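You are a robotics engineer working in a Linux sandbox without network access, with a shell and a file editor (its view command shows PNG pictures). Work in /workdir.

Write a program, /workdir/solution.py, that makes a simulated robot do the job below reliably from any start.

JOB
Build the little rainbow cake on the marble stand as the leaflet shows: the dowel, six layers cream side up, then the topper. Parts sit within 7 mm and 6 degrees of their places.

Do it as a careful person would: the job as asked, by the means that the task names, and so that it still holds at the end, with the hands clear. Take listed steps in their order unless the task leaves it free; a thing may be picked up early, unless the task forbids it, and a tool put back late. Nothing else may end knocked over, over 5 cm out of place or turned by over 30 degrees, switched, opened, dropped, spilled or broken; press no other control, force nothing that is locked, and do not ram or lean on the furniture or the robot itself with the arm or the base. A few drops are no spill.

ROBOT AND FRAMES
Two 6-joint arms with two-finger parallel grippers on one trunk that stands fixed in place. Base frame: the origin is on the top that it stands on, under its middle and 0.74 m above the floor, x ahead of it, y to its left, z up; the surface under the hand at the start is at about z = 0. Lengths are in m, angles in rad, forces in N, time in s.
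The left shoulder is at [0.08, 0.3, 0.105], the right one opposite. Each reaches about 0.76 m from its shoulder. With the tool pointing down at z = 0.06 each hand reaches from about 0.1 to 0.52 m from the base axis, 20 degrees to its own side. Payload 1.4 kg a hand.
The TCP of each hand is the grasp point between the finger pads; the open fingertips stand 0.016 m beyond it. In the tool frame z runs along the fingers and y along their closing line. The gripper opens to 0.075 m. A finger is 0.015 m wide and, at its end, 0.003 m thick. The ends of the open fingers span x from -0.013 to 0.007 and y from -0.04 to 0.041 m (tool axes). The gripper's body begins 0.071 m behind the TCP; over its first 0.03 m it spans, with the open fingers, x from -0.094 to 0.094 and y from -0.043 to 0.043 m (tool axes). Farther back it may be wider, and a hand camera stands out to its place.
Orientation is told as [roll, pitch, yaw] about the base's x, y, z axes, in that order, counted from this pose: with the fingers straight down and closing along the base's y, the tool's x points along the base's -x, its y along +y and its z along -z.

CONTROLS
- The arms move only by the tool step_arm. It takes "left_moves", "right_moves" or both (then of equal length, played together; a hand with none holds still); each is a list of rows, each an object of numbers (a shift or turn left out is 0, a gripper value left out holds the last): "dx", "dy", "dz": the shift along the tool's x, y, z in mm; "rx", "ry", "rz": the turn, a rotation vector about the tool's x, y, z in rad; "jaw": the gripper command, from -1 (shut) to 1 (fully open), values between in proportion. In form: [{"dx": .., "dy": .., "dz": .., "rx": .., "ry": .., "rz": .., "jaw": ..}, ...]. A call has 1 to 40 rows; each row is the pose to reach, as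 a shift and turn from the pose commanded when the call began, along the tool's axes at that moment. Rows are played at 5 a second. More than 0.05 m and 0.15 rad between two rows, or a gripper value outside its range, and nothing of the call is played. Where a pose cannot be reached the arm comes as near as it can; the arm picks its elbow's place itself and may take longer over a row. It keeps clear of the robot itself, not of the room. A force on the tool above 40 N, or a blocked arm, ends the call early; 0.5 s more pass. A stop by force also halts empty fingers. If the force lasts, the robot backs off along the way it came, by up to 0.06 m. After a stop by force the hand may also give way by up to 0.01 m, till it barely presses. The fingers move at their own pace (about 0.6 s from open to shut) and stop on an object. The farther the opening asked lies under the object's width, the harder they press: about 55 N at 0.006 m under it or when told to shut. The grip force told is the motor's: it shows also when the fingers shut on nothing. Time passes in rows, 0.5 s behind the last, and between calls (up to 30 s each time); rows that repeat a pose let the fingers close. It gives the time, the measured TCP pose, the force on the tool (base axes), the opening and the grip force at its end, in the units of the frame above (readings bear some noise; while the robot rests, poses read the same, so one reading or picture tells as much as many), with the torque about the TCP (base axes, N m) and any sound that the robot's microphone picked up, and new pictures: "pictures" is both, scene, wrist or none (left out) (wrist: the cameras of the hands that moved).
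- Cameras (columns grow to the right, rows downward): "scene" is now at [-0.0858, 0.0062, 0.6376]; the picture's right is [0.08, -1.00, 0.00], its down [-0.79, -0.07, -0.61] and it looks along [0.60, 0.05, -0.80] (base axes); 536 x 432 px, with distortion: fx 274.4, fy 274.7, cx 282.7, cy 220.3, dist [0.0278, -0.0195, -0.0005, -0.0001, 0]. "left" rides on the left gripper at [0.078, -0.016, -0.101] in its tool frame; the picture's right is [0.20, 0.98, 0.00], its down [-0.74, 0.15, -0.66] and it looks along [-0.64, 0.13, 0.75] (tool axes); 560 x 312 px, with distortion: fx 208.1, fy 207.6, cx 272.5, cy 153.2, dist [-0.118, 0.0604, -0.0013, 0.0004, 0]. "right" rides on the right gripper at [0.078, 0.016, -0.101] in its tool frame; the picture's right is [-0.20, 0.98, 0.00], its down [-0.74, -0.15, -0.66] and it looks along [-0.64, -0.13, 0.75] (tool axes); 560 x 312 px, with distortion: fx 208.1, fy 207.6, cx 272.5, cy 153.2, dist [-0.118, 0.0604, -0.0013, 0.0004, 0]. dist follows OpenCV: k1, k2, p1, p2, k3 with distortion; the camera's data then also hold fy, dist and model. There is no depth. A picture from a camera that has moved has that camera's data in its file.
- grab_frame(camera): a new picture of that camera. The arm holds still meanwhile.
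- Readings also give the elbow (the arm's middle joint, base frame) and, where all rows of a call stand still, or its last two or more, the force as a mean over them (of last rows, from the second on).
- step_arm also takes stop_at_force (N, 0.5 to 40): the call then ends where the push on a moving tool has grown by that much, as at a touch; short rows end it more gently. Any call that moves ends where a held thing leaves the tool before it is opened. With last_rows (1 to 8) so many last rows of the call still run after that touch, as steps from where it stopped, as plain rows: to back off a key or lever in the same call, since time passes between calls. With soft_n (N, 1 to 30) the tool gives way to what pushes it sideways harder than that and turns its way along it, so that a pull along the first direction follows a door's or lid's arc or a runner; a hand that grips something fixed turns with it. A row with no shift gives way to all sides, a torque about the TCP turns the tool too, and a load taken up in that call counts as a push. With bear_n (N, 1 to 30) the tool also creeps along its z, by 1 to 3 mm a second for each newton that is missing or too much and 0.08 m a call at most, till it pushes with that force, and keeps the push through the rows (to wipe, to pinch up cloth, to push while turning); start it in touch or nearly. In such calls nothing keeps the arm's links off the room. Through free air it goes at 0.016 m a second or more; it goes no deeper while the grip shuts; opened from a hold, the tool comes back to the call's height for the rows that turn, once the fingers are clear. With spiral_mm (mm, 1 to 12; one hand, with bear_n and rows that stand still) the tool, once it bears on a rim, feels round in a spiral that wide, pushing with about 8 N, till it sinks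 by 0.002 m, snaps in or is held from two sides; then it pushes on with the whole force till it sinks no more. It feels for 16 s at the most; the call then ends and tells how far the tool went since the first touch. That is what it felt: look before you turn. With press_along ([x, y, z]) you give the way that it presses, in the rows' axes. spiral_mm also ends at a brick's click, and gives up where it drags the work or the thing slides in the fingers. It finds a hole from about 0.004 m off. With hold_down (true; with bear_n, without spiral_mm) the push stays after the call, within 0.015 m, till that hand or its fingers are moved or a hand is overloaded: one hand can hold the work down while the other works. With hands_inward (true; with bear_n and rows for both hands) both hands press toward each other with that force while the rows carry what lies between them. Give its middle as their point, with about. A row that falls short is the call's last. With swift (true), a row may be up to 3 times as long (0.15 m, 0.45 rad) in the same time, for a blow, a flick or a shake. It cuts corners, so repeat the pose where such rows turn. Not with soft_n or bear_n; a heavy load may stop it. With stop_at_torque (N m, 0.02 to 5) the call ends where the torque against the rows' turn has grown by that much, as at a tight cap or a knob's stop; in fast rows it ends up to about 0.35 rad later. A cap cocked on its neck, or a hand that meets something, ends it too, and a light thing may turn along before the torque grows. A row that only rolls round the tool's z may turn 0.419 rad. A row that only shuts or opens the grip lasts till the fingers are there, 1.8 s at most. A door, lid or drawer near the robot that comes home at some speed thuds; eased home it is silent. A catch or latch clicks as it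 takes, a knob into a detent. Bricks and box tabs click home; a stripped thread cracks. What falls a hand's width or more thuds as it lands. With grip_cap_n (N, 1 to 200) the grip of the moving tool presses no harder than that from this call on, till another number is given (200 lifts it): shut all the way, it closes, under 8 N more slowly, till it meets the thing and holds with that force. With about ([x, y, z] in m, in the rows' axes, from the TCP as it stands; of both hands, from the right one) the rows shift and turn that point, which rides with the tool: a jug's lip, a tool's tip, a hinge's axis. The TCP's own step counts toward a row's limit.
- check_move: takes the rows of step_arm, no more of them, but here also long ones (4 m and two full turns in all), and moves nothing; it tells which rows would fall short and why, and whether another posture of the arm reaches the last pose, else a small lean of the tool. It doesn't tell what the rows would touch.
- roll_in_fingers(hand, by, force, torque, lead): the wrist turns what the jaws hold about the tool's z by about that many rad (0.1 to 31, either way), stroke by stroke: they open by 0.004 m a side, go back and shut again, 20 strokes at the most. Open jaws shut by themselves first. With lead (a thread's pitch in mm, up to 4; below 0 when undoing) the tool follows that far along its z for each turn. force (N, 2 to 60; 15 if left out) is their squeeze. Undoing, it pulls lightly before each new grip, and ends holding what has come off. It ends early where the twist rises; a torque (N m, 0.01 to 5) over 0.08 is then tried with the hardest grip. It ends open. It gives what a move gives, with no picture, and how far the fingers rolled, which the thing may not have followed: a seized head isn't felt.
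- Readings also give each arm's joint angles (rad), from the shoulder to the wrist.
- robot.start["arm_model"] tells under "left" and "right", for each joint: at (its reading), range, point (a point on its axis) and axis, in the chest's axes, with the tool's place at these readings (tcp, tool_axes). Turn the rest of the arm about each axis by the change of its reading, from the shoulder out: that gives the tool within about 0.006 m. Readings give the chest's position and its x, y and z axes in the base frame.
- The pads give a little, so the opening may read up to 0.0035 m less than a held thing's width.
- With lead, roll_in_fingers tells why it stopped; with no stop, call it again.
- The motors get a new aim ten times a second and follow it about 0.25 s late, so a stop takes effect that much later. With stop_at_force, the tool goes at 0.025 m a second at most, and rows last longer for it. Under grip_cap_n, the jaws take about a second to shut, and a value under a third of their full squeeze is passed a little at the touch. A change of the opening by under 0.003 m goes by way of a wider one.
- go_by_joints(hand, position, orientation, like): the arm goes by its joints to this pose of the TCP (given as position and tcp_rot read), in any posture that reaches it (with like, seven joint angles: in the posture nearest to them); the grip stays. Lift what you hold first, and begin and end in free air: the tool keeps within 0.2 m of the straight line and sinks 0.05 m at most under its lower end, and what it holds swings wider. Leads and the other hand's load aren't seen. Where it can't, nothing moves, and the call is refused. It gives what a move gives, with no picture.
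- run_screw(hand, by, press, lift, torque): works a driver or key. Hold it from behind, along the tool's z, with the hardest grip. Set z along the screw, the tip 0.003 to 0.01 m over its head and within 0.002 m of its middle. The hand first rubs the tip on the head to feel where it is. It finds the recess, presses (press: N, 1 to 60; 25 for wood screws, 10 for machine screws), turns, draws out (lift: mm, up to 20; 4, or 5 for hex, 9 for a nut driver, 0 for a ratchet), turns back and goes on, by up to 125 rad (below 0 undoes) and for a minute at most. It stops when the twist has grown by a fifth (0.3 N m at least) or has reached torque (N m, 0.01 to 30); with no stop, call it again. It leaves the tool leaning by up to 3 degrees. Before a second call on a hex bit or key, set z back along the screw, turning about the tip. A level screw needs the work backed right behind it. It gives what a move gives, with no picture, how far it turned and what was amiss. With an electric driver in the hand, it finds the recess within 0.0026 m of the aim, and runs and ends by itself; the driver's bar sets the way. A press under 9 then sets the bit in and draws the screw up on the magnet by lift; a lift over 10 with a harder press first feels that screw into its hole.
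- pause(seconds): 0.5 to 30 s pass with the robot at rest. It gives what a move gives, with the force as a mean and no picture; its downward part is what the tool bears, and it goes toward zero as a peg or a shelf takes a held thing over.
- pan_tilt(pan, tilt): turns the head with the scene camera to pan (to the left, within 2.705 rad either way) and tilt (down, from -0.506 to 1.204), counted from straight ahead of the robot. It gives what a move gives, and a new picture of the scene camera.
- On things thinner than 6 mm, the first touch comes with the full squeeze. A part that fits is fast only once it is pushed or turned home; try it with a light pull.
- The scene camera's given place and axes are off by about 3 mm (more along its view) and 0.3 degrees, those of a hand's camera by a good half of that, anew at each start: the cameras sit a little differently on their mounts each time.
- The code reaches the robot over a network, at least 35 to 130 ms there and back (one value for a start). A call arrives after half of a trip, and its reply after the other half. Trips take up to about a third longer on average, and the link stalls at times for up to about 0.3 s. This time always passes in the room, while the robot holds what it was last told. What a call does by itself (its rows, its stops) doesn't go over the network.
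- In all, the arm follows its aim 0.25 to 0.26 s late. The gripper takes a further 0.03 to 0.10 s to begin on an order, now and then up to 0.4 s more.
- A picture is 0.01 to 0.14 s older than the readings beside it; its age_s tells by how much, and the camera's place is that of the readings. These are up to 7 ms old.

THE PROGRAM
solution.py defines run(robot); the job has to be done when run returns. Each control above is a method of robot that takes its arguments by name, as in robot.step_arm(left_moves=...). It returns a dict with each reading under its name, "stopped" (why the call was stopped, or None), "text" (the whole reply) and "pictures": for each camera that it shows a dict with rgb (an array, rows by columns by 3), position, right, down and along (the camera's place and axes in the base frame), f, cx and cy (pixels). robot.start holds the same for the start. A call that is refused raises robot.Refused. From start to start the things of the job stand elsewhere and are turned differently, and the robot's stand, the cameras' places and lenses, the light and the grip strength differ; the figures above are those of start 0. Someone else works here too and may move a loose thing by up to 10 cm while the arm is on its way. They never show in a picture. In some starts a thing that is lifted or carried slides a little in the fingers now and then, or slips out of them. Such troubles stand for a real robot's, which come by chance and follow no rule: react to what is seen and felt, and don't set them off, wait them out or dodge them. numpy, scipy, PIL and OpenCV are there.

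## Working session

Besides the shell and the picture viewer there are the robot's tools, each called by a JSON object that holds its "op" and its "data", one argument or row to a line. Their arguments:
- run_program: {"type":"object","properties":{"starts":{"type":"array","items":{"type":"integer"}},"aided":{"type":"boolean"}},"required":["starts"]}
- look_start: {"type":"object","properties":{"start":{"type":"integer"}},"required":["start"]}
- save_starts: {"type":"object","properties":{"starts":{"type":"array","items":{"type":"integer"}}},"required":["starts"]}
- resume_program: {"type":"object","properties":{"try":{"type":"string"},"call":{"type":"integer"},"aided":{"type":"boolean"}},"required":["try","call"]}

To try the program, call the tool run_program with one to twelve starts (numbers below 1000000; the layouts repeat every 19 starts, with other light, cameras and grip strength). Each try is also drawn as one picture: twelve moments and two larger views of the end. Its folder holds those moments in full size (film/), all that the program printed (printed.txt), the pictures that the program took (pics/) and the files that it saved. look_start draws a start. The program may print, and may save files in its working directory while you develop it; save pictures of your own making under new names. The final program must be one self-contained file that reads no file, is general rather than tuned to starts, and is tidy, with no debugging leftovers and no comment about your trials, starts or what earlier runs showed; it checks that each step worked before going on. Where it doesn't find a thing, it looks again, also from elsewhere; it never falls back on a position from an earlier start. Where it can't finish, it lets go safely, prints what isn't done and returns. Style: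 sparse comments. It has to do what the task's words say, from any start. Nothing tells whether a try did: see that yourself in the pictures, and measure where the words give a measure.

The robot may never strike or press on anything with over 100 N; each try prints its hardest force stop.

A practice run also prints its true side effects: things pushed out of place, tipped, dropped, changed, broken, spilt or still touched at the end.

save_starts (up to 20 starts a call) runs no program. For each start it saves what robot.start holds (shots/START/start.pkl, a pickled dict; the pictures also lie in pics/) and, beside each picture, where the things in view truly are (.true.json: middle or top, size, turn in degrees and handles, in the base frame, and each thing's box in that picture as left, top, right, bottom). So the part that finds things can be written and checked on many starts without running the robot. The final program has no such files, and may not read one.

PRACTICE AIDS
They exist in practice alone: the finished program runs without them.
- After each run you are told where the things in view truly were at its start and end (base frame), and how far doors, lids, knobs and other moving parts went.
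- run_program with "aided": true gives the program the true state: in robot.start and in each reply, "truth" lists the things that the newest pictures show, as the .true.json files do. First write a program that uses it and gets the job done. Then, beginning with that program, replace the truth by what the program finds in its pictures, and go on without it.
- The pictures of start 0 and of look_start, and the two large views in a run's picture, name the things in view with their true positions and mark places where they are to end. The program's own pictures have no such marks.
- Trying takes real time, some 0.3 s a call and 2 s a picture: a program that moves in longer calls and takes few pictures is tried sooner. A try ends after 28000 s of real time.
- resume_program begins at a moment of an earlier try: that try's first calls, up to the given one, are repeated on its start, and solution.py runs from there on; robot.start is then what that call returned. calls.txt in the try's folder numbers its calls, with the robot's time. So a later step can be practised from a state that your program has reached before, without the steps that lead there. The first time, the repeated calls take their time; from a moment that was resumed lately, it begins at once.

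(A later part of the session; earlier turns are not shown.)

```bash
cd /workdir && cat src/arm.py src/parts.py
```

```text
# One finger's outline in the tool's axes, y counted from its pad.
TIP_BACK, TIP_PAD, TIP_OUT = (-0.0065, 0, 0.016), (0.0063, 0, 0.016), (0.0063, 0.0027, 0.016)
WAIST, SHOULDER, BACK = (0.0068, 0.0071, -0.0114), (0.0069, 0.0232, -0.05), (-0.0463, 0, -0.04)
ROOT_PAD, ROOT_OUT, ROOT_BACK = (0.007, 0, -0.071), (0.007, 0.025, -0.071), (-0.068, 0, -0.071)
WIDE, NARROW, PALM = 0.075, 0.004, -0.066
# The command's lead at which each joint breaks free; the signs keep the tool's own swing small.
STICTION = np.array([0.012, 0.024, -0.027, 0.026, 0.022, 0.016])
WEIGHTS = np.array([0, 0, 11, 7, 2.5, 4, 8])
LEVERS = (np.triu(np.tile(WEIGHTS, (7, 1))) - np.diag(np.cumsum(WEIGHTS[::-1])[::-1]))[:6]
ERROR_MEAN = np.r_[np.zeros(18), [-0.004, -0.001, -0.001, -0.004, -0.004, -0.005], np.zeros(6)]
ERROR_SPREAD = np.repeat([0.05, 0.05, 0.02, 0.02, 0.008, 0.008, 0.002, 0.002, 0.001, 0.004], 3)


def on_finger(points, opening, side):
    return (np.array(points) + [0, opening / 2, 0]) * [1, side, 1]


def hand_points():
    """Points on the shut hand's surface in the tool's axes, and how each moves as it opens."""
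    edges = [(TIP_BACK, ROOT_BACK), (TIP_PAD, ROOT_PAD), (TIP_OUT, WAIST), (WAIST, SHOULDER), (SHOULDER, ROOT_OUT),
             ((-0.0065, 0.0027, 0.016), (-0.075, 0.022, -0.071)), (ROOT_OUT, (-0.075, 0.022, -0.071))]
    finger = np.vstack([np.linspace(a, b, 1 + int(norm(np.subtract(a, b)) / 0.016), False) for a, b in edges])
    body = grid(np.linspace(-0.094, 0.007, 5), np.linspace(-0.045, 0.045, 4), (-0.07, -0.1)).T
    wrist = np.vstack([ring(0.04, z, 8) - [0.044, 0, 0] for z in (-0.13, -0.165, -0.2)])
    camera = np.vstack([grid((0.07, 0.097), (-0.03, 0, 0.03), (-0.09, -0.125)).T, grid((0.03, 0.05), [0], [-0.105]).T])
    points = np.vstack([finger, finger * [1, -1, 1], body, wrist, camera])
    return points, along(LEFT, np.repeat([0.5, -0.5, 0], [len(finger), len(finger), len(points) - 2 * len(finger)]))


HAND, HAND_OPENS = hand_points()


class Arm:
    """One arm. Joint angles are as read; tool() and solve() add the errors that the pictures have shown."""

    def __init__(self, side, start):
        chest = pose(np.array(start["chest axes"]).T, start["chest position"])
        self.side, self.chain = side, Chain(start["arm_model"][side], chest)
        self.errors, self.aim, self.load, self.whim = ERROR_MEAN.copy(), None, np.zeros((0, 3)), 0.0
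        self.read(start)
        self.lens = View(start["pictures"][side])
        self.told_mount = self.mount = inv(self.chain.fk(self.q)) @ self.lens.told
        self.droop = np.array([0.002, 0.002, 0.006, 0, 0, 0.001])

    def read(self, reply):
        axes = Rotation.from_euler("xyz", reply[self.side + "_tcp_rot"]).as_matrix() @ TOOL_DOWN
        self.q = self.chain.ik(pose(axes, reply[self.side + "_position"]))
        self.opening = reply[self.side + "_opening"]
        self.lag = np.zeros(6) if self.aim is None else np.clip((self.aim - self.q) / np.abs(0.6 * STICTION), -1, 1)

    def terms(self, q, lag=0.0):
        """How zero offset, gain, sag and backlash add to the joint angles."""
        T, points, axes = self.chain.frames(q)
        masses = np.concatenate([points, apply(T, [-0.035, 0, -0.09])[..., None, :]], -2)
        torque = (np.cross(UP, LEVERS @ masses) * axes).sum(-1)
        return np.stack(np.broadcast_arrays(1.0, q - self.chain.at, torque, lag), -2)

    def slack(self, terms):
        return (terms * self.errors[:24].reshape(4, 6)).sum(-2)

    def twist(self):
        return pose(rot(self.errors[27:]), self.errors[24:27])

    def tool(self, q=None):
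        q, lag = (self.q, self.lag) if q is None else (q, 0.0)
        return self.chain.fk(q + self.slack(self.terms(q, lag))) @ self.twist()

    def solve(self, T, margin=0.07):
        """Joint angles for a pose or a stack of them; NaN where they are out of reach."""
        q = true = self.chain.ik(T @ inv(self.twist()))
        for _ in range(3):
            q = true - self.slack(self.terms(q))
        return np.where(self.leeway(q).min(-1, keepdims=True) > margin, q, np.nan)

    def own_room(self, q):
        """How far the camera keeps from the arm's own foot and upper link."""
        T, joints, _ = self.chain.frames(q)
        spine = np.linspace(joints[..., 1, :], joints[..., 2, :], 6)
        spine[-1] = self.chain.foot
        return norm(spine - apply(T, self.mount[:3, 3])).min(0) - 0.078

    def leeway(self, q):
        joints = np.minimum(q - np.maximum(self.chain.low, [-1.6, -1.3, 0.3, -2, 0.25, -3]),
                            np.minimum(self.chain.high, [2.0, 2, 2.8, 2, 2.9, 3]) - q)
        folded = np.minimum(self.own_room(q) / 0.15, 3.6 - q[..., 2] - q[..., 3])
        return np.concatenate([joints, folded[..., None]], -1)

    def strain(self, q):
        """How awkward a posture is; whim turns the wrist's favourite one."""
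        tight = np.maximum(1 - self.leeway(q) / [0.3, 0.3, 0.6, 0.3, 0.3, 0.3, 0.3], 0)
        strain = (tight ** 2).sum(-1) + 0.6 * (q[..., 4] - np.pi / 2 - self.whim) ** 2 + 0.2 * (q[..., 5] - 2 * self.whim) ** 2
        return np.where(np.isnan(strain), np.inf, strain)

    def body(self, q, opening=None):
        """Points on the hand, the links and the load, in the base frame."""
        T, joints = self.tool(q), self.chain.frames(q)[1]
        spine = np.concatenate([np.linspace(joints[..., i, :], joints[..., i + 1, :], 5, axis=-2) for i in (1, 2)], -2)
        links = (spine[..., None, :] + 0.04 * np.vstack([np.eye(3), -np.eye(3)])).reshape(q.shape[:-1] + (60, 3))
        hand = HAND + np.multiply.outer(self.opening if opening is None else opening, HAND_OPENS)
        return np.concatenate([apply(T, hand), links, apply(T, self.load)], -2)

    def own_mask(self, opening):
        mask = np.zeros((self.lens.h, self.lens.w), np.uint8)
        pieces = [[TIP_BACK, TIP_PAD, TIP_OUT, WAIST, ROOT_PAD, ROOT_BACK], [WAIST, SHOULDER, ROOT_OUT, ROOT_PAD, BACK]]
        pieces = [on_finger(p, opening, side) for p in pieces for side in (1, -1)]
        for piece in pieces + [grid((0.007, -0.07), (-0.05, 0.05), (PALM, -0.1)).T]:
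            corners = self.lens.pixels(apply(inv(self.mount), piece)).round().astype(np.int32)
            cv2.fillConvexPoly(mask, cv2.convexHull(corners), 1)
        return cv2.dilate(mask, np.ones((5, 5))) > 0

    def view(self, picture):
        view = View(picture)
        self.q = self.chain.ik(view.told @ inv(self.told_mount))
        view.arm, view.q, view.lag, view.opening = self, self.q, self.lag, self.opening
        view.T = self.tool() @ self.mount
        view.robot |= self.own_mask(self.opening)
        return view

    def find_mount(self, views):
        """Shift the camera on its mount till the fingers' edges lie where the pictures show them."""
        edges = [(BACK, TIP_BACK, 6), (TIP_PAD, TIP_OUT, 2), (TIP_OUT, WAIST, 3), (WAIST, SHOULDER, 5)]
        points, ahead = [], []
        for side in (1, -1):
            for a, b, n in edges:
                a, b = on_finger([a, b], views[0].opening, side)
                points.extend(np.linspace(a, b, n + 2)[1:-1])
                ahead.extend([unit(b - a) * side * 1e-4] * n)

        def drawn(shift, offset=0):
            return self.lens.pixels(apply(inv(shifted(self.told_mount, shift * 1e-3)), np.add(points, offset)))

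        shift = np.zeros(3)
        for reach in (9, 4):
            uv = drawn(shift)
            normal = unit(drawn(shift, ahead) - uv)[:, ::-1] * [1, -1]
            steps = np.arange(-reach, reach, 0.25)
            u, v = np.moveaxis(uv[:, None] + steps[:, None] * normal[:, None], -1, 0).astype(np.float32)
            profile = np.mean([cv2.remap(view.rgb.max(-1), u, v, cv2.INTER_LINEAR) for view in views], 0)
            seen = uv + steps[ndimage.gaussian_filter1d(profile, 3, order=1).argmax(1), None] * normal
            shift = least_squares(lambda s: np.r_[((drawn(s) - seen) * normal).sum(1) / 0.4, s / 1.5], shift,
                                  loss="soft_l1").x
        self.mount = shifted(self.told_mount, shift * 1e-3)


class Calibration:
    """Fits both arms' errors and the places of landmarks to all that the hand cameras have seen."""

    def __init__(self, arms):
        self.arms, self.sightings = arms, []
        self.mean, self.spread = np.tile(ERROR_MEAN, 2), np.tile(ERROR_SPREAD, 2)
        self.x = self.mean.copy()

    def landmark(self, p, spread):
        self.mean, self.spread, self.x = np.r_[self.mean, p], np.r_[self.spread, spread], np.r_[self.x, p]
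        return slice(len(self.x) - 3, len(self.x))

    def add(self, view, marks):
        """marks: (landmark, place as the view shows it, whether its size told its distance)."""
        if marks:
            marks = [(mark, apply(inv(view.T), p), ranged) for mark, p, ranged in marks]
            self.sightings.append((view.arm, view.q, view.arm.terms(view.q, view.lag), marks))

    def solve(self, tolerances=(20, 8, 4, 4)):
        for tolerance in tolerances:
            H = np.diag(self.spread ** -2)
            g = H @ (self.mean - self.x)
            for arm, q, terms, marks in self.sightings:
                T, joints = arm.chain.jacobian(q + arm.slack(terms))
                camera, first = T @ arm.twist() @ arm.mount, 30 * self.arms.index(arm)
                effects = np.c_[np.tile(joints, 4) * terms.ravel(), np.kron(np.eye(2), T[:3, :3])]
                J, miss, play = np.zeros((3 * len(marks), len(self.x))), [], []
                for rows, (mark, local, ranged) in zip(np.split(J, len(marks)), marks):
                    far, ray = norm(local), unit(camera[:3, :3] @ local)
                    depth = np.outer(ray, ray)
                    W = (np.eye(3) - depth) / (0.002 * far) + ranged * depth / (0.025 * far ** 2 + 0.005 * far)
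                    p = apply(camera, local if ranged else unit(local) * norm(self.x[mark] - camera[:3, 3]))
                    W /= np.sqrt(1 + (norm(W @ (self.x[mark] - p)) / tolerance) ** 2)
                    moved = W @ np.c_[np.eye(3), np.cross(p - T[:3, 3], np.eye(3))]
                    rows[:, first:first + 30], rows[:, mark] = moved @ effects, -W
                    miss.extend(W @ (self.x[mark] - p))
                    play.extend(moved @ joints * 0.0015)
                weighted = J.T @ np.linalg.inv(np.eye(len(J)) + np.dot(play, np.transpose(play)))
                H, g = H + weighted @ J, g + weighted @ miss
            self.x = self.x + np.linalg.solve(H, g)
            self.arms[0].errors, self.arms[1].errors = self.x[:30], self.x[30:60]


class Trouble(Exception):
    """A step did not work."""


class Rig:
    """Plays joint paths through step_arm and keeps track of what was commanded."""

    def __init__(self, robot):
        self.robot = robot
        self.arms = [Arm(side, robot.start) for side in ("left", "right")]

    def other(self, arm):
        return self.arms[1 - self.arms.index(arm)]

    def call(self, control, **arguments):
        try:
            reply = getattr(self.robot, control)(**arguments)
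        except self.robot.Refused as refusal:
            raise Trouble(f"refused: {refusal}") from refusal
        for arm in self.arms:
            arm.read(reply)
        return reply

    def anchor(self, arm, q):
        """Command an absolute pose, so that the rows that follow have a known origin."""
        arm.aim = np.clip(q, arm.chain.low + 0.01, arm.chain.high - 0.01)
        T = arm.chain.fk(arm.aim)
        angles = Rotation.from_matrix(T[:3, :3] @ TOOL_DOWN).as_euler("xyz")
        self.call("go_by_joints", hand=arm.side, position=T[:3, 3].tolist(), orientation=angles.tolist(),
                  like=np.insert(arm.aim, 2, 0).tolist())

    def play(self, paths, opening=None):
        """Follow a path for each arm; the fingers go to the opening over the last rows."""
        if any(np.isnan(path).any() for path in paths.values()):
            raise Trouble("a move is out of reach")
        count = max(len(path) for path in paths.values())
        for first in range(0, count, 40):
            moves, before, numbers = {}, [arm.aim for arm in paths], range(first, min(first + 40, count))
            for arm, path in paths.items():
                path = np.take(path, numbers, 0, mode="clip")
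                steps, arm.aim = inv(arm.chain.fk(arm.aim)) @ arm.chain.fk(path), path[-1]
                rows = np.c_[steps[:, :3, 3] * 1000, rotvec(steps[:, :3, :3])].tolist()
                for number, row in zip(numbers, rows):
                    row += [] if opening is None or number < count - 4 else [float(2 * opening / WIDE - 1)]
                moves[arm.side + "_moves"] = [dict(zip(("dx", "dy", "dz", "rx", "ry", "rz", "jaw"), row)) for row in rows]
            try:
                reply = self.call("step_arm", **moves)
            except Trouble:
                for arm, aim in zip(paths, before):
                    arm.aim = aim
                raise
            if reply["stopped"] or "out of reach" in reply["text"]:
                for arm in self.arms:
                    arm.aim = arm.q
                raise Trouble(reply["stopped"] or "a move fell short")

    def move(self, arm, *paths, opening=None):
        self.play({arm: np.vstack(paths)}, opening)

    def settle(self, arm, *paths):
        """Follow the paths, then let a dying swing leave the joints at their end despite friction."""
        rows = np.vstack(paths)
        aim = rows[-1] - arm.droop
        self.move(arm, rows[:-1] - arm.droop, shaken([aim] * 18, 1.25, 0.45), aim)
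        arm.droop += 0.4 * np.clip(np.nan_to_num(arm.solve(arm.tool(), -1) - rows[-1]), -0.006, 0.006)

    def glide(self, arm, goal, step=0.008):
        """Go straight toward the goal, as far as the arm reaches."""
        rows = line(arm, arm.tool(), goal, step)
        rows = rows[np.logical_and.accumulate(reached(rows))]
        if len(rows):
            self.move(arm, shaken(rows))

    def grip(self, arm, opening):
        self.move(arm, [arm.aim] * 2, opening=opening)

    def look(self, arm):
        return arm.view(self.robot.grab_frame(camera=arm.side)["pictures"][arm.side])

    def overlook(self, pan):
        return View(self.call("pan_tilt", pan=pan, tilt=0.95)["pictures"]["scene"])


def spaced(arm, corners, step=0.035, angle=0.11):
    """Joint rows through these corners, no farther apart than a row may be."""
    rows = []
    for a, b in zip(corners, corners[1:]):
        poses = arm.chain.fk(np.linspace(a, b, 9))
        moves = inv(poses[:-1]) @ poses[1:]
        most = max(norm(moves[:, :3, 3]).max() / step, norm(rotvec(moves[:, :3, :3])).max() / angle)
        rows.extend(np.linspace(a, b, int(np.ceil(8 * most - 0.02)) + 1)[1:])
    return np.array(rows[:-1] + [corners[-1]])


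def line(arm, start, goal, step=0.008):
    """Joint rows that carry the tool straight from one pose to another."""
    shift, twist = goal[:3, 3] - start[:3, 3], rotvec(goal[:3, :3] @ start[:3, :3].T)
    parts = np.linspace(0, 1, 2 + int(max(norm(shift) / step, norm(twist) / 0.03)))[1:]
    return arm.solve(pose(turn(twist, parts) @ start[:3, :3], start[:3, 3] + along(shift, parts)), 0.03)


def shaken(rows, first=1.0, last=1.0):
    """The same rows with a swing laid over them that keeps the joints from sticking."""
    sides = (-1) ** (np.arange(len(rows)) // 2)
    return np.vstack([rows + along(STICTION, np.linspace(first, last, len(rows)) * sides), rows[-1]])


HEADINGS, LEANS = circle(24), np.radians(np.arange(-177, 180, 6))
FALLEN = np.vstack([tipped(0, [0, np.pi], 0), tipped(*grid(circle(12), np.radians([35, 90, 145]), [0]))])


def grasp_poses(heading, lean, level, pad):
    R = tool_axes(heading, lean)
    return pose(R, along(UP, level) - times(R, along(UP, pad)))


class Part:
    """A part of the cake. Its origin is the end that goes first onto or into its place, and its z points up there.

    depth is how far it slides from the mouth of its place to its seat. grasps are tool poses in its own frame,
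    each with the width that the fingers have to clear and the grip that they then shut on.
    """
    lift, back_off, plumb, slope, facing = 0.03, 0.055, 0.08, 0.36, 0.0

    def __init__(self, name, number):
        self.name, self.number, self.T, self.missed = name, number, None, []

    def lies(self):
        return abs(self.T[2, 2]) < 0.5

    def solid(self):
        return Cylinder(self.T, self.radius, self.height)

    def backed(self, tools, share=1.0):
        return tools @ pose(p=-share * self.back_off * UP)

    def reach_down(self, grasps):
        """How much of the depth the hand can follow."""
        return np.full(grasps.shape[:-2], self.depth)

    def seat_miss(self, view, mouth):
        """How far from its seat the picture shows the part; None if it isn't there."""
        top = mouth + (self.number == 0) * POLE * UP
        found = find_mouth(view, self.number + 1, top, 0.012)
        return found and found.p - top


class Layer(Part):
    shape, radius, height, middle = LAYER, LAYER_R, LAYER_H, LAYER_H / 2 * UP
    resting = np.vstack([tipped(0, np.pi / 2, circle(12)), FALLEN[:2]])
    heading, lean = grid(HEADINGS, LEANS)
    level = 0.0075 + 0.0035 * np.sign(np.cos(lean))
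    grasps = grasp_poses(heading, lean, level, 0.0097)
    widths = grips = np.full(len(lean), 2 * LAYER_R)
    costs = 3 * np.minimum((lean - 0.66) ** 2, 1)

    def __init__(self, name, number):
        super().__init__(name, number)
        self.depth = POLE - (number - 1) * LAYER_H
        self.watched = np.vstack([ring(LAYER_R, 0.045, 6), ring(LAYER_R, -self.depth - 0.005, 6)])

    def reach_down(self, grasps):
        rise = np.maximum(-grasps[..., 2, 2], 0.1)
        return np.minimum(self.depth, (inv(grasps)[..., 2, 3] - PALM - 0.006) / rise)

    def search(self, view, room, hidden):
        plan = Plan(view, BOARD + LAYER_H, hidden)
        spots = plan.peaks(blur(sponge_hues(self.name)(plan.rgb)[1] * plan.seen, 6), 0.08)
        found = find_layers(view, room).get(self.name) or best_of(self.spot(view, pose(p=p - self.middle)) for p, _ in spots[:3])
        return found and room.rested(view, LAYER, found)

    def spot(self, view, T):
        turns = np.vstack([FALLEN, [T[:3, :3]]])
        guesses = guess_poses(view, LAYER, sponge_hues(self.name), apply(T, self.middle), turns, 0.03, False)
        log('   guesses', [(round(g.match), mm(g.axis)) for g in guesses[:3]])
        return best_of([fit_layer(view, guess.T, (0.01, 0.1)) for guess in guesses[:3] if guess.match > 90], 0.7)

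    def track(self, view, T, reach):
        return track_layer(view, self.name, T, reach, (0.004, 0.1), 0.45)


class Dowel(Part):
    shape, radius, height, middle = DOWEL, 0.009, DOWEL_L, DOWEL_L / 2 * UP
    resting = tipped(0, np.pi / 2, circle(12))
    lift, back_off, depth = 0.045, 0.065, SOCKET
    watched = np.vstack([ring(0.025, 0, 6), 0.075 * UP])
    # The fingertips reach past its axis by bite; only the lesser one is to be had while it lies.
    heading, lean, level, bite = grid(HEADINGS, LEANS[np.abs(np.sin(LEANS)) > 0.3], (0.055, 0.07, 0.095), (0.004, 0.01))
    grasps = grasp_poses(heading, lean, level, TIP_PAD[2] - (bite - TIP_PAD[0] * np.abs(np.cos(lean))) / np.abs(np.sin(lean)))
    widths = grips = np.full(len(lean), 2 * DOWEL_R)
    costs = 2 * np.minimum((lean - 0.62) ** 2, 1) + 30 * np.abs(level - 0.07) + (bite < DOWEL_R)

    def search(self, view, room, hidden):
        found = find_standing_dowel(view, hidden)
        if found:
            room.things["rest"] = Box(find_rest(view, np.r_[found.p[:2], REST_TOP]), REST_HALF)
            return found
        found = self.T is not None and find_lying_dowel(view, hidden)
        return found and room.rested(view, DOWEL, found)

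    def spot(self, view, T):
        if self.lies():
            found = trace_dowel(view, T, 0, 0.025, 0.25)
            return Fit(laid_level(view, found.T, T[2, 3]), found.match) if found.match > 0.25 else None
        found = trace_dowel(view, T, REST_TOP - T[2, 3], 0.025, 0.06)
        return Fit(slide_to_foot(view, found.T, REST_TOP), found.match) if found.match > 0.4 else None

    def track(self, view, T, reach):
        return trace_dowel(view, T, 0, reach, 0.15)


class Topper(Part):
    shape, radius, height, middle = TOPPER, CLOUD_R, TOPPER_H, 0.03 * UP
    resting = np.vstack([tipped(0, *grid([ON_PIN, ON_PIN + 0.28], circle(12))), tipped(0, ON_ARCH, [np.pi / 2, -np.pi / 2])])
    back_off, depth, plumb, slope, facing = 0.072, PIN_L, 0.2, 0.3, 0.6
    watched = np.vstack([ring(LAYER_R, -LAYER_H, 6), ring(CLOUD_R, 0.075, 6)])
    by_arch = grid([0, np.pi], LEANS[(LEANS > -0.8) & (LEANS < 1.6)], [0.055], [ARCH_T], [2 * CLOUD_R, ARCH_T])
    by_cloud = grid(HEADINGS, LEANS, [0.0275], [2 * CLOUD_R], [2 * CLOUD_R])
    heading, lean, level, grips, widths = np.hstack([by_arch, by_cloud])
    grasps = grasp_poses(heading, lean, level, 0.008)
    # With too little lean the cloud hides the pin from the hand's camera.
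    spare = lean - np.where(grips > ARCH_T, 0.75, 0.87)
    costs = np.minimum(np.where(spare < 0, 10, 1) * spare ** 2, 3) + 0.3 * (grips > ARCH_T) + 0.5 * (widths == ARCH_T)

    def reach_down(self, grasps):
        tips = apply(grasps, np.array([TIP_BACK, TIP_PAD, (-0.015, 0, 0.004)]))
        return np.minimum(self.depth, tips[..., 2].min(-1))

    def search(self, view, room, hidden):
        return find_topper(view, room, hidden)

    def spot(self, view, T):
        guesses = guess_topper(view, apply(T, TOPPER.middle), 0.03, False, np.vstack([RESTING, [T[:3, :3]]]))
        log('   guesses', [(round(g.match), mm(g.axis)) for g in guesses[:3]])
        return best_of([fit(view, TOPPER, guess.T, (2, 1), (0.01, 0.1)) for guess in guesses[:3] if guess.match > 90], 0.5)

    def track(self, view, T, reach):
        return track_topper(view, T, reach)

    def seat_miss(self, view, mouth):
        seat = mouth - PIN_L * UP
        guess = guess_topper(view, seat + TOPPER.middle, 0.012, False, turn(UP, circle(12, np.pi)))[0]
        found = fit(view, TOPPER, guess.T, (1,), (0.005, 0.05))
        log('   topper', round(guess.match), round(found.match, 2), mm(found.axis))
        if guess.match > 90 and abs(found.axis @ across(seat - view.T[:3, 3])) < 0.12:
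            return apply(found.T, self.middle) - seat - self.middle
```

```bash
cd /workdir && cat src/find.py src/topper.py
```

```text
ORDER = ["purple", "blue", "green", "yellow", "orange", "red"]
# Logarithms of a sponge's colour over that of its cream, less their mean.
TINTS = {"purple": (0.03, -0.36, 0.33), "blue": (-0.40, -0.08, 0.48), "green": (-0.22, 0.38, -0.16),
         "yellow": (0.38, 0.27, -0.65), "orange": (0.58, 0.05, -0.63), "red": (0.63, -0.27, -0.36),
         "pink": (0.14, -0.16, 0.02), "brown": (0.24, 0.0, -0.24)}
CREAM_CAST = np.array([1.07, 1.01, 0.92])

BOARD = 0.008
BOARD_HALF, REST_HALF = np.array([0.37, 0.16, BOARD / 2]), np.array([0.06, 0.025, 0.019])
LAYER_R, LAYER_H, SPONGE_H, HOLE_R, BEADS, BEAD_RING = 0.028, 0.016, 0.0125, 0.006, 15, 0.0225
STAND_R, STAND_TOP, SOCKET = 0.075, 0.042, 0.0235
DOWEL_R, DOWEL_L, BORE_R = 0.005, 0.119, 0.0027
POLE = DOWEL_L - SOCKET
REST_TOP, REST_DOWEL_TOP = 0.038, 0.133
LEAFLET_W, LEAFLET_H, LEAFLET_SLOPE = 0.42, 0.265, 0.5

SPONGE = Lathe([(HOLE_R, 0), (LAYER_R, 0), (LAYER_R, SPONGE_H), (HOLE_R, SPONGE_H), (HOLE_R, 0), (0, 0)],
               [0, 0, 0, 2, 3])
CREAM_BAND = Lathe([(0.027, SPONGE_H), (0.026, 0.0147), (BEAD_RING, 0.0157), (0.019, 0.0147), (0.018, SPONGE_H)],
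                   [1] * 4)
CREAM = Balls(ring(BEAD_RING, 0.0128, BEADS), 0.0051, 0.0035, 1)


def pole(height):
    return Lathe([(DOWEL_R, 0), (DOWEL_R, height), (BORE_R, height), (0, height)], [4, 4, 5])


def layer_shape(cream, spike=0.0):
    return Shape([SPONGE, cream] + [pole(spike)] * (spike > 0), [(LAYER_R, 0), (LAYER_R, LAYER_H), (DOWEL_R, spike)],
                 LAYER_H / 2 * UP, ((1, 4), (0, 2), (), ()))


LAYER = layer_shape(CREAM_BAND)


class Plan:
    """A picture laid out flat on a level plane over the table."""
    CELL = 0.0025

    def __init__(self, view, z, hidden=False):
        x, y = np.meshgrid(np.arange(0, 0.74, self.CELL), np.arange(-0.62, 0.66, self.CELL), indexing="ij")
        self.points = np.stack([x, y, np.full_like(x, z)], -1)
        self.rgb = blur(sample(view, self.points), 0.8)
        self.seen = view.inside(view.project(self.points)) & (sample(view, self.points, (view.robot | hidden) * 1.0) < 0.5)

    def at(self, image, offsets):
        return np.stack([np.roll(image, -np.round(o[:2] / self.CELL).astype(int), (0, 1)) for o in np.array(offsets)])

    def peaks(self, score, floor):
        i, j = np.nonzero((score == ndimage.maximum_filter(score, 15)) & (score > floor) & self.seen)
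        return [(self.points[i[k], j[k]], score[i[k], j[k]]) for k in np.argsort(-score[i, j])]


def layer_spots(view):
    """Pale rings round coloured middles; a tilted layer's ring looks narrower."""
    plan = Plan(view, BOARD + SPONGE_H)
    pale, plain = np.log(plan.rgb.min(-1) + 20), -2 * saturation(plan.rgb)
    inner, *outer = (np.array([plan.at(x, ring(r, 0, 12)) for x in (pale, plain)]) for r in (0.0095, 0.0175, 0.022))
    step = (np.array(outer) - inner).min(1).max(0)
    return [p for p, _ in plan.peaks(blur(np.sort(step, 0)[1:5].mean(0), 1), 0.06)[:16]]


def colour_name(colours):
    if 0 not in colours or 1 not in colours or saturation(colours[1]) > 0.42:
        return None
    tint = np.log(np.maximum(colours[0], 4) / np.maximum(colours[1], 4))
    dark, tint = tint.max() < -0.65, tint - tint.mean()
    name = max(TINTS, key=lambda n: unit(TINTS[n]) @ tint)
    strength = np.linalg.norm(tint)
    if name in ("orange", "brown"):
        name = "brown" if dark else "orange"
    if unit(TINTS[name]) @ tint > 0.95 * strength and strength > 0.55 * np.linalg.norm(TINTS[name]):
        return name


def sponge_hues(name):
    """A function that tells how plain each pixel is and how much it has of this sponge's colour."""
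    def hues(rgb):
        shares = np.log((np.abs(rgb) + 3) / CREAM_CAST) @ unit(np.array([TINTS[n] for n in ORDER])).T
        own, most = shares[..., ORDER.index(name)], np.maximum(shares.max(-1), 0.01)
        shade = np.minimum((own / norm(TINTS[name]) - 0.4) / 0.3, (own / most - 0.975) / 0.02)
        return np.clip([plainness(rgb), shade, 0 * shade], 0, 1)

    return hues


def fit_layer(view, T, loose, hidden=False, spike=0.0, rough=True):
    radius = LAYER_R * view.f[0] / norm(T[:3, 3] - view.T[:3, 3]) * rough
    found = fit(view, layer_shape(CREAM_BAND, spike), T, (3, 2) if radius > 30 else (2, 1) if radius > 18 else (1,), loose, hidden)
    if found.match > 0.4:
        beads = sample(view, apply(found.T, ring(0.0215, 0.015, 120))).min(-1)
        spin = turn(UP, -np.angle(np.fft.rfft(beads)[BEADS]) / BEADS)
        found = fit(view, layer_shape(CREAM, spike), found.T @ pose(spin), (1,), loose, hidden)
    found.name = colour_name(found.colours)
    return found


def find_layers(view, room, loose=(0.03, 0.2)):
    """The layers that lie cream side up, by name."""
    layers = {}
    for p in layer_spots(view):
        found = fit_layer(view, pose(p=room.landing(view, p, SPONGE_H) - SPONGE_H * UP), loose)
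        shown = sample(view, apply(found.T, LAYER.hull), view.robot * 1.0).mean() < 0.6
        if shown and found.name and found.match > max(0.75, layers[found.name].match if found.name in layers else 0):
            layers[found.name] = found
    return layers


def find_stand(view, room):
    """The middle of the stand's top: pale and plain, with a round edge."""
    plan = Plan(view, STAND_TOP)
    grey = np.log(plan.rgb.mean(-1) + 10)
    warm = np.log((plan.rgb[..., 0] + 10) / (plan.rgb[..., 2] + 10))
    pale = (saturation(plan.rgb) < 0.25) & (plan.rgb.min(-1) > 90)
    inner, outer = ring(STAND_R - 0.004, 0, 36), ring(STAND_R + 0.004, 0, 36)
    edge = plan.at(grey, inner) - plan.at(grey, outer) + np.abs(plan.at(warm, inner) - plan.at(warm, outer))
    edge = np.where(plan.at(pale, inner), np.tanh(edge / 0.12), -0.5) * plan.at(plan.seen, outer)
    found = plan.peaks(edge.mean(0) * (room.off_board(plan.points) < 0), 0.62)
    return found and Fit(pose(p=found[0][0]), found[0][1])


def woodiness(rgb):
    red, green, blue = np.moveaxis(np.log(rgb + 10), -1, 0)
    return np.clip((red - blue - 0.22) / 0.15, 0, 1) * (np.abs(green - 0.55 * red - 0.45 * blue) < 0.12)


def rectangle(x, y):
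    corners = [(x, y, 0), (-x, y, 0), (-x, -y, 0), (x, -y, 0)]
    return np.vstack([np.linspace(corners[i - 1], corners[i], n)[1:-1] for i, n in enumerate((6, 12, 6, 12))])


def find_rest(view, hole):
    """Pose of the wooden block round the dowel's hole."""
    def contrast(T):
        inner, outer = (sample(view, apply(T, rectangle(*REST_HALF[:2] + grown))) for grown in (-0.005, 0.005))
        own = np.median(inner, 0)
        return np.mean(np.minimum(norm(outer - own), 30) - np.minimum(norm(inner - own), 45))

    return max((pose(turn(UP, a), hole + d) @ pose(p=0.03 * AHEAD) for a in circle(90)
                for d in np.vstack([np.zeros(3), ring(0.005, 0, 4)])), key=contrast) @ pose(p=-REST_HALF[2] * UP)


def find_standing_dowel(view, hidden):
    """Where a thin pale upright line rises from a wooden block."""
    plan = Plan(view, REST_TOP, hidden)
    pale, free = blur(np.log(np.where(view.robot, 150, view.rgb.min(-1)) + 10), 0.6), 1.0 - hidden
    side = across(plan.points - view.T[:3, 3]) * 0.011
    ridges = []
    for up in along(UP, np.linspace(0.008, REST_DOWEL_TOP - REST_TOP - 0.008, 9)):
        middle, left, right = (sample(view, plan.points + up + k * side, pale) for k in (0, 1, -1))
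        ridges.append(np.tanh(4 * np.maximum(middle - np.maximum(left, right), -0.1)) * sample(view, plan.points + up, free))
    block = plan.at(woodiness(plan.rgb), ring(0.018, 0, 12)).mean(0)
    found = plan.peaks(np.mean(ridges, 0) * np.minimum(block / 0.7, 1), 0.55)
    return found and Fit(pose(p=found[0][0] + (REST_DOWEL_TOP - REST_TOP - DOWEL_L) * UP), found[0][1])


def find_lying_dowel(view, hidden):
    """A thin pale line on the table; which end is which is left open."""
    plan, found = Plan(view, BOARD + DOWEL_R, hidden), []
    pale = np.log(plan.rgb.min(-1) + 10)
    likely = plan.seen * plainness(plan.rgb) * (np.abs(plan.points - 0.31 * AHEAD) < [0.25, 0.55, 1]).all(-1)
    for R in tipped(circle(45, np.pi), np.pi / 2, 0):
        ridge = np.tanh(8 * np.maximum(pale - plan.at(pale, along(R[:, 1], [-0.009, 0.009])).max(0), -0.04)) * likely
        score = plan.at(ridge, along(R[:, 2], np.linspace(-0.055, 0.055, 23))).mean(0)
        found += [Fit(pose(R, p - DOWEL_L / 2 * R[:, 2]), match) for p, match in plan.peaks(score, 0.3)[:1]]
    return best_of(found)


def find_board(view):
    """Pose of the grey rectangle on the wood."""
    plan, found = Plan(view, BOARD / 2), []
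    wood = (woodiness(plan.rgb) - 0.5) * plan.seen
    for R in turn(UP, np.radians(np.arange(78, 103, 1.5))):
        inner, outer = (plan.at(wood, rectangle(*BOARD_HALF[:2] + grown) @ R.T).mean(0) for grown in (-0.006, 0.006))
        found += [Fit(pose(R, p), score) for p, score in plan.peaks(blur(outer - inner, 1), 0.22)[:1]]
    return best_of(found)


def find_leaflet(view):
    """The middle of the leaflet's lower edge: paper behind it, wood before and beside it."""
    plan = Plan(view, 0.002)
    wood = woodiness(plan.rgb)
    half = LEAFLET_W / 2
    edge = [((0, y), (-0.008, 0)) for y in np.linspace(-half, half, 15)]
    lean = LEAFLET_SLOPE * np.array([1.0, 0, 0]) + UP
    score = np.mean([np.diff(plan.at(wood, [np.subtract(p, n), np.add(p, n)]), axis=0)[0] for p, n in edge], 0)
    picture = woodiness(blur(view.rgb, 0.8))
    for height in (0.01, 0.03, 0.05):
        for y in (-half, half):
            out, within = (sample(view, plan.points + height * lean + [0, y * k, 0], picture) for k in (1.04, 0.96))
            score = score + (out - within) / 6
    face = [height * lean + [0, y, 0] for height in (0.06, 0.14, 0.24) for y in np.linspace(-half, half, 5) * 0.9]
    score = score - 2 * np.mean([sample(view, plan.points + p, picture) for p in face], 0)
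    score = score - (plan.points[..., 0] < 0.33)
    found = plan.peaks(blur(score.astype(np.float32), 1), 0.5)
    return found[0] if found else None


def leaflet_corners(foot, grown=0.0):
    top = LEAFLET_H * (LEAFLET_SLOPE * np.array([1.0, 0, 0]) + UP)
    return np.array([foot + k * top + [0, y * (LEAFLET_W / 2 + grown), 0] for k in (0, 1) for y in (-1, 1)])


def masked(view, points):
    mask = np.zeros((view.h, view.w), np.uint8)
    corners = np.clip(view.project(points), -3000, 3000).round().astype(np.int32)
    return cv2.fillConvexPoly(mask, cv2.convexHull(corners), 1) > 0


STAND_HOLE = Shape([Lathe([(0.0062, 0), (0.0045, 0), (0, 0)], [0, 1])], [(0.0062, 0)])
BORE, BARE_TOP = (Shape([Lathe([(DOWEL_R, z), (DOWEL_R, 0), (BORE_R, 0), (0, 0)], [0, 0, 1])], [(DOWEL_R, z), (DOWEL_R, 0)])
                  for z in (-0.003, -0.02))
DOWEL = Shape([Lathe([(0, 0), (DOWEL_R, 0), (DOWEL_R, DOWEL_L), (0, DOWEL_L)], [0] * 3)],
              [(DOWEL_R, z) for z in np.linspace(0, DOWEL_L, 5)], DOWEL_L / 2 * UP)
STAND = Shape([Lathe([(STAND_R, -0.009), (STAND_R, 0), (HOLE_R, 0), (0, 0)], [0, 0, 1])], [(STAND_R, -0.009), (STAND_R, 0)])
SPIKED_STAND = Shape([*STAND.parts, pole(POLE)], [(STAND_R, -0.009), (STAND_R, 0), (DOWEL_R, POLE)])


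def trace_dowel(view, T, start, reach, tilt, hidden=False):
    """Move the dowel across the line of sight onto a pale, even stripe between two edges."""
    heights, cell = np.arange(start + 0.003, DOWEL_L - 0.002, 0.001), DOWEL_R / 10
    middle = apply(T, heights.mean() * UP)
    side = unit(np.cross(T[:3, 2], middle - view.T[:3, 3]))
    half = int((reach + 0.06 * tilt) / cell) + 16
    points = apply(T, along(UP, heights))[:, None] + along(side, np.arange(-half, half + 1) * cell)
    strip = sample(view, points)
    free = (sample(view, points, (view.robot | hidden) * 1.0) < 0.5) & view.inside(view.project(points))
    edge, rough = (norm(ndimage.gaussian_filter(np.log(strip + 10), (1.5, 1, 0), order)) for order in ((0, 1, 0), (1, 0, 0)))
    edge, rough = (edge / (edge + 0.025) - 0.3) * free, rough / (rough + 0.05)
    unlike = ndimage.uniform_filter1d((rough + 4 * np.maximum(saturation(strip) - 0.2, 0)) * free, 13, axis=1)
    score = np.roll(edge, 10, 1) + np.roll(edge, -10, 1) - unlike
    offset = slope = 0.0
    for span, step, lean in ((reach, cell, np.arange(-tilt, tilt + 0.005, 0.01)), (cell, cell / 5, np.linspace(-0.008, 0.008, 9))):
        offsets, slopes = grid(offset + np.arange(-span, span + step / 2, step), slope + lean)
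        columns = half + (offsets[:, None] + slopes[:, None] * (heights - heights.mean())) / cell
        scores = ndimage.map_coordinates(score, np.broadcast_arrays(np.arange(len(heights)), columns), order=2).sum(1)
        scores /= max(free.mean(1).sum(), 5)
        best = (scores - 0.05 * (offsets / reach) ** 2 - 0.05 * (slopes / tilt) ** 2).argmax()
        offset, slope = offsets[best], slopes[best]
    R = swing(T[:3, 2], T[:3, 2] + slope * side) @ T[:3, :3]
    return Fit(pose(R, middle + offset * side - heights.mean() * R[:, 2]), match=scores[best])


def slide_to_foot(view, T, level):
    """Move a standing dowel along the line of sight till it meets the wood at that level."""
    foot = apply(T, (level - T[2, 3]) * UP)
    near = unit((view.T[:3, 3] - foot) * [1, 1, 0]) * (DOWEL_R + 0.0012)
    points = foot + near + along(UP, np.arange(-0.025, 0.025, 0.0005))
    shown = ndimage.binary_erosion(view.inside(view.project(points)), iterations=6)
    step = ndimage.gaussian_filter1d(saturation(sample(view, points)), 3, order=1) * shown
    if step.min() > -0.012:
        return T
    return shifted(T, view.at_height(view.project(points[step.argmin()]), level) - near - foot)


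def slide_to_end(view, T):
    """Move a hanging dowel along its length to the first edge across it."""
    near = unit((view.T[:3, 3] - T[:3, 3]) * [1, 1, 0]) * 0.8 * DOWEL_R
    shifts = along(T[:3, 2], np.arange(0.018, -0.022, -0.0005))
    points = (T[:3, 3] + near + shifts)[:, None] + along(np.cross(near, UP), np.linspace(-0.55, 0.55, 5))
    edge = norm(ndimage.gaussian_filter1d(np.log(sample(view, points) + 10).mean(1), 2, 0, 1))
    ends = np.flatnonzero((edge == ndimage.maximum_filter1d(edge, 7)) & (edge > max(0.014, 3 * np.percentile(edge, 25))))
    ends = ends[ends <= ends[:1].sum() + 17]
    return shifted(T, shifts[ends[edge[ends] > 0.4 * edge[ends].max()][0]]) if len(ends) else T


def laid_level(view, T, z):
    """Move both ends of the dowel along their lines of sight to that height."""
    foot, top = view.at_height(view.project(apply(T, along(UP, [0, DOWEL_L]))), z)
    R = tipped(angle_about(UP, AHEAD, top - foot), np.pi / 2, 0)
    return pose(R, (foot + top - DOWEL_L * R[:, 2]) / 2)


def bore_darkness(view, T):
    """How much darker than its rim the middle of the dowel's upper end is."""
    steps = np.linspace(-0.002, 0.002, 9)
    places = grid(steps, steps, DOWEL_L + np.arange(-0.025, 0.025, 0.001)).T
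    rim, hole = (np.log(sample(view, apply(T, places[:, None] + ring(r, 0, 12))).mean(-1) + 10) for r in (0.0039, 0.0007))
    return (np.sort(rim)[:, :4].mean(-1) - hole.mean(-1)).max()


def track_layer(view, name, T, reach, loose, roll=0.0, hidden=False, spike=0.0):
    hues = sponge_hues(name)
    guess = guess_near(view, layer_shape(CREAM_BAND, spike), hues, T, reach, roll, hidden)
    for rough in (False, True) * bool(guess.match > 30):
        found = fit_layer(view, guess.T, loose, hidden, spike, rough)
        if found.match > 0.6 and hues(found.colours.get(0, CREAM_CAST))[1]:
            return found
        log('      reject', name, round(guess.match), round(found.match, 2), found.colours.get(0))


def find_socket(view, near, reach, hidden):
    """A dark spot that has the stand's edge round it."""
    ray, steps = unit(near - view.T[:3, 3]), np.arange(-reach, reach, 0.0005)
    places = near + along(across(ray), steps) + along(np.cross(across(ray), ray), steps)[:, None]
    rim, hole = (np.log(sample(view, places[:, :, None] + ring(k * HOLE_R, 0, 12)) + 10) for k in (1.45, 0.4))
    dark = np.sort(rim.min(-1))[..., :8].mean(-1) - hole.max(-1).mean(-1) - sample(view, places, view.robot * 1.0)
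    peaks = (dark == ndimage.maximum_filter(dark, 9)) & (dark > 0.1)
    best = best_of([Fit(pose(p=p), min(depth, 0.5) / 2 + edge.match) for p, depth in zip(places[peaks], dark[peaks])
                    for edge in seek(view, STAND, pose(p=p), 0.002, hidden)], 0.2)
    return best and fit(view, STAND_HOLE, best.T, (1,), ([0.003, 0.003, 1e-4], 1e-3), hidden)


def fit_top(view, shape, top, loose, hidden):
    """Move the dowel's upper end, across the line of sight only, to where the picture shows it."""
    found, eye = fit(view, shape, pose(p=top), (1,), (loose, 1e-3), hidden), view.T[:3, 3]
    return eye + unit(found.p - eye) * norm(top - eye) if found.match > 0.3 else top


def find_bare_top(view, near, reach, hidden):
    guess = best_of(seek(view, SPIKED_STAND, pose(p=near - POLE * UP), reach, hidden), 0.06)
    if guess:
        top = guess.p + POLE * UP
        if not sample(view, top[None], (view.robot | hidden) * 1.0):
            return Fit(pose(p=fit_top(view, BARE_TOP, top, 0.002, hidden)), guess.match)
        return Fit(pose(p=near if norm(top - near) < 0.006 else top), guess.match)


def find_mouth(view, count, near, reach, hidden=False):
    """What takes the next part once so many are in place: the stand's hole or the dowel's upper end."""
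    if count == 0:
        return find_socket(view, near, reach, hidden)
    bare, down = POLE - (count - 1) * LAYER_H, pose(p=-DOWEL_L * UP)
    if count == 1:
        top = find_bare_top(view, near, reach, hidden)
    else:
        spike = bare + LAYER_H
        below = track_layer(view, ORDER[count - 2], pose(p=near - spike * UP), reach, (0.006, 0.006), 0, hidden, spike)
        top = below and Fit(below.T @ pose(p=spike * UP), below.match)
    if top and count > len(ORDER):
        return Fit(pose(p=fit_top(view, BORE, top.p, [0.001, 0.001, 0.0003], hidden)), top.match)
    return top and Fit(trace_dowel(view, top.T @ down, DOWEL_L - bare, 0.003, 0.03, hidden).T @ inv(down), top.match)


PIN_L, CLOUD_Z, CLOUD_R, ARCH_Z, ARCH_R, ARCH_T, TOPPER_H = 0.0225, 0.03, 0.0245, 0.0395, 0.0218, 0.0056, 0.061
BANDS = np.linspace(0.0043, ARCH_R, 7)
ARCH = Lathe([*((r, -ARCH_T / 2) for r in BANDS), *((r, ARCH_T / 2) for r in BANDS[::-1]), (BANDS[0], -ARCH_T / 2)],
             [3, 4, 5, 6, 7, 8, 8, 8, 7, 6, 5, 4, 3, 3], pose(turn(AHEAD, np.pi / 2), ARCH_Z * UP), -0.012)
CLOUD = Lathe([(0, PIN_L), (0.0235, PIN_L), (CLOUD_R, 0.0265), (0.0234, 0.0303), (0.021, 0.033), (0.0146, 0.0384), (0, 0.0404)],
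              [1, 0, 0, 0, 0, 0])
TOPPER = Shape([ARCH, CLOUD, Lathe([(0, 0), (0.0017, 0.003), (0.0017, PIN_L)], [2, 2])],
               [(0.0003, 0), (0.024, PIN_L), (CLOUD_R, 0.03)], 0.036 * UP, ((0, 1), (8,), (3, 4, 5), (6, 7)))
TOPPER.hull = np.vstack([TOPPER.hull] + [apply(ARCH.frame, ring(ARCH_R, side * ARCH_T / 2, 20)[:11]) for side in (1, -1)])
ON_PIN, ON_ARCH = np.radians(44), np.radians(124)


RESTING = np.vstack([tipped(*grid([0], [0], circle(12, np.pi))), tipped(*grid(circle(10), [ON_PIN / 2], circle(6, np.pi))),
                     tipped(*grid(circle(18), [ON_PIN], circle(6, np.pi))), tipped(*grid(circle(24), [ON_ARCH], [np.pi / 2]))])


def rainbow_hues(rgb):
    """How plain, how red and how green or blue each pixel is."""
    red, green, blue = np.moveaxis(np.log(rgb + 10), -1, 0)
    return np.clip([plainness(rgb), (red - 1.4 * green + 0.4 * blue - 0.2) / 0.35,
                    (np.maximum(green, blue) - red - 0.08) / 0.2], 0, 1)


def guess_topper(view, middle, reach, hidden, turns=RESTING):
    return guess_poses(view, TOPPER, rainbow_hues, middle, turns, reach, hidden)


def find_cloth(view, hidden):
    """A solid round the widest cluster of red stripes."""
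    plan = Plan(view, 0.02, hidden)
    red = (rainbow_hues(plan.rgb)[1] > 0.4) & plan.seen
    labels = ndimage.label(ndimage.distance_transform_edt(~red) * plan.CELL < 0.022)[0] * red
    sizes = np.bincount(labels[red], minlength=1)
    if sizes.max() * plan.CELL ** 2 > 0.0015:
        middle, size, angle = cv2.minAreaRect(plan.points[labels == sizes.argmax(), :2].astype(np.float32))
        if max(size) > 0.09:
            return Box(pose(turn(UP, np.radians(angle)), (*middle, 0.03)), np.r_[np.divide(size, 2), 0.03])


def topper_spots(view, hidden):
    """Small things on the table with edges all round, most likely first."""
    free = ~(view.robot | hidden)
    whole, a, b = (blur(x * free, 4) for x in edge_tensor(np.log(blur(view.rgb, 0.7) + 25), 0.08))
    plan = Plan(view, 0.03)
    roundness = sample(view, plan.points, whole - 0.8 * np.hypot(a, b) + blur(rainbow_hues(view.rgb)[1] * free, 4))
    lone = roundness - plan.at(roundness, ring(0.06, 0, 16)).mean(0)
    return [p for p, _ in plan.peaks(lone * (plan.points[..., 0] > 0.1), 0.03)[:8]]


def find_topper(view, room, hidden):
    spots = sorted(topper_spots(view, hidden), key=lambda p: -guess_topper(view, p, 0.024, hidden, RESTING[::5])[0].match)
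    best = best_of([guess_topper(view, p, 0.024, hidden)[0] for p in spots[:4]], 90)
    log('topper guess', best and (mm(best.p), round(best.match)))
    return best and room.rested(view, TOPPER, best)


def follow_pin(view, T):
    """Swing the topper about its cloud onto the brown line that runs out from under it, and end the pin there."""
    middle, side = apply(T, CLOUD_Z * UP), unit(np.cross(T[:3, 2], T[:3, 3] - view.T[:3, 3]))
    swings, lengths = np.arange(-0.3, 0.3, 0.01), np.arange(0.006, CLOUD_Z + 0.005, 0.0005)
    axes = unit(T[:3, 2] + along(side, swings))
    points = middle - axes[:, None] * lengths[:, None]
    brown = blur(np.log(view.rgb + 10) @ np.float32([0, 1, -1.6]), 0.6)
    own, left, right = (sample(view, points + k * 0.0032 * side, brown) for k in (0, 1, -1))
    eye = apply(inv(T), view.T[:3, 3])
    behind = np.isin(TOPPER.cast(eye, apply(inv(T), points).reshape(-1, 3) - eye)[2], (0, 1)).reshape(own.shape)
    free = ~behind & (sample(view, points, view.robot * 1.0) < 0.5)
    scores = np.cumsum((np.tanh(3 * np.maximum(own - np.maximum(left, right), 0)) - 0.3) * free, 1)
    scores -= 30 * swings[:, None] ** 2 + ((lengths - CLOUD_Z) / 0.004) ** 2
    i, j = np.unravel_index(scores.argmax(), scores.shape)
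    log('   pin', round(scores[i, j], 1), round(swings[i], 2), mm(lengths[j] - CLOUD_Z), free[i, :j].sum() / 2)
    return pose(swing(T[:3, 2], axes[i]) @ T[:3, :3], points[i, j]) if scores[i, j] > 4 else None


def track_topper(view, T, reach):
    """One picture doesn't tell how the topper leans toward the camera: that is left as it is."""
    side = unit(np.cross(T[:3, 2], T[:3, 3] - view.T[:3, 3]))
    guess = guess_near(view, TOPPER, rainbow_hues, T, reach, 0.75)
    found = fit(view, TOPPER, guess.T, (1,), (0.003, 0.06), locked=side)
    log('      topper', round(guess.match), mm(guess.axis - T[:3, 2]), round(found.match, 2))
    if found.match < (0.45 if guess.match > 40 else 0.82):
        return None
    pinned, spine = follow_pin(view, found.T), along(UP, [CLOUD_Z, TOPPER_H])
    unmoved = norm(view.project(apply(found.T, spine)) - view.project(apply(T, spine))).max() < 4
    return Fit(pinned if pinned is not None else T if unmoved else found.T, found.match)
```

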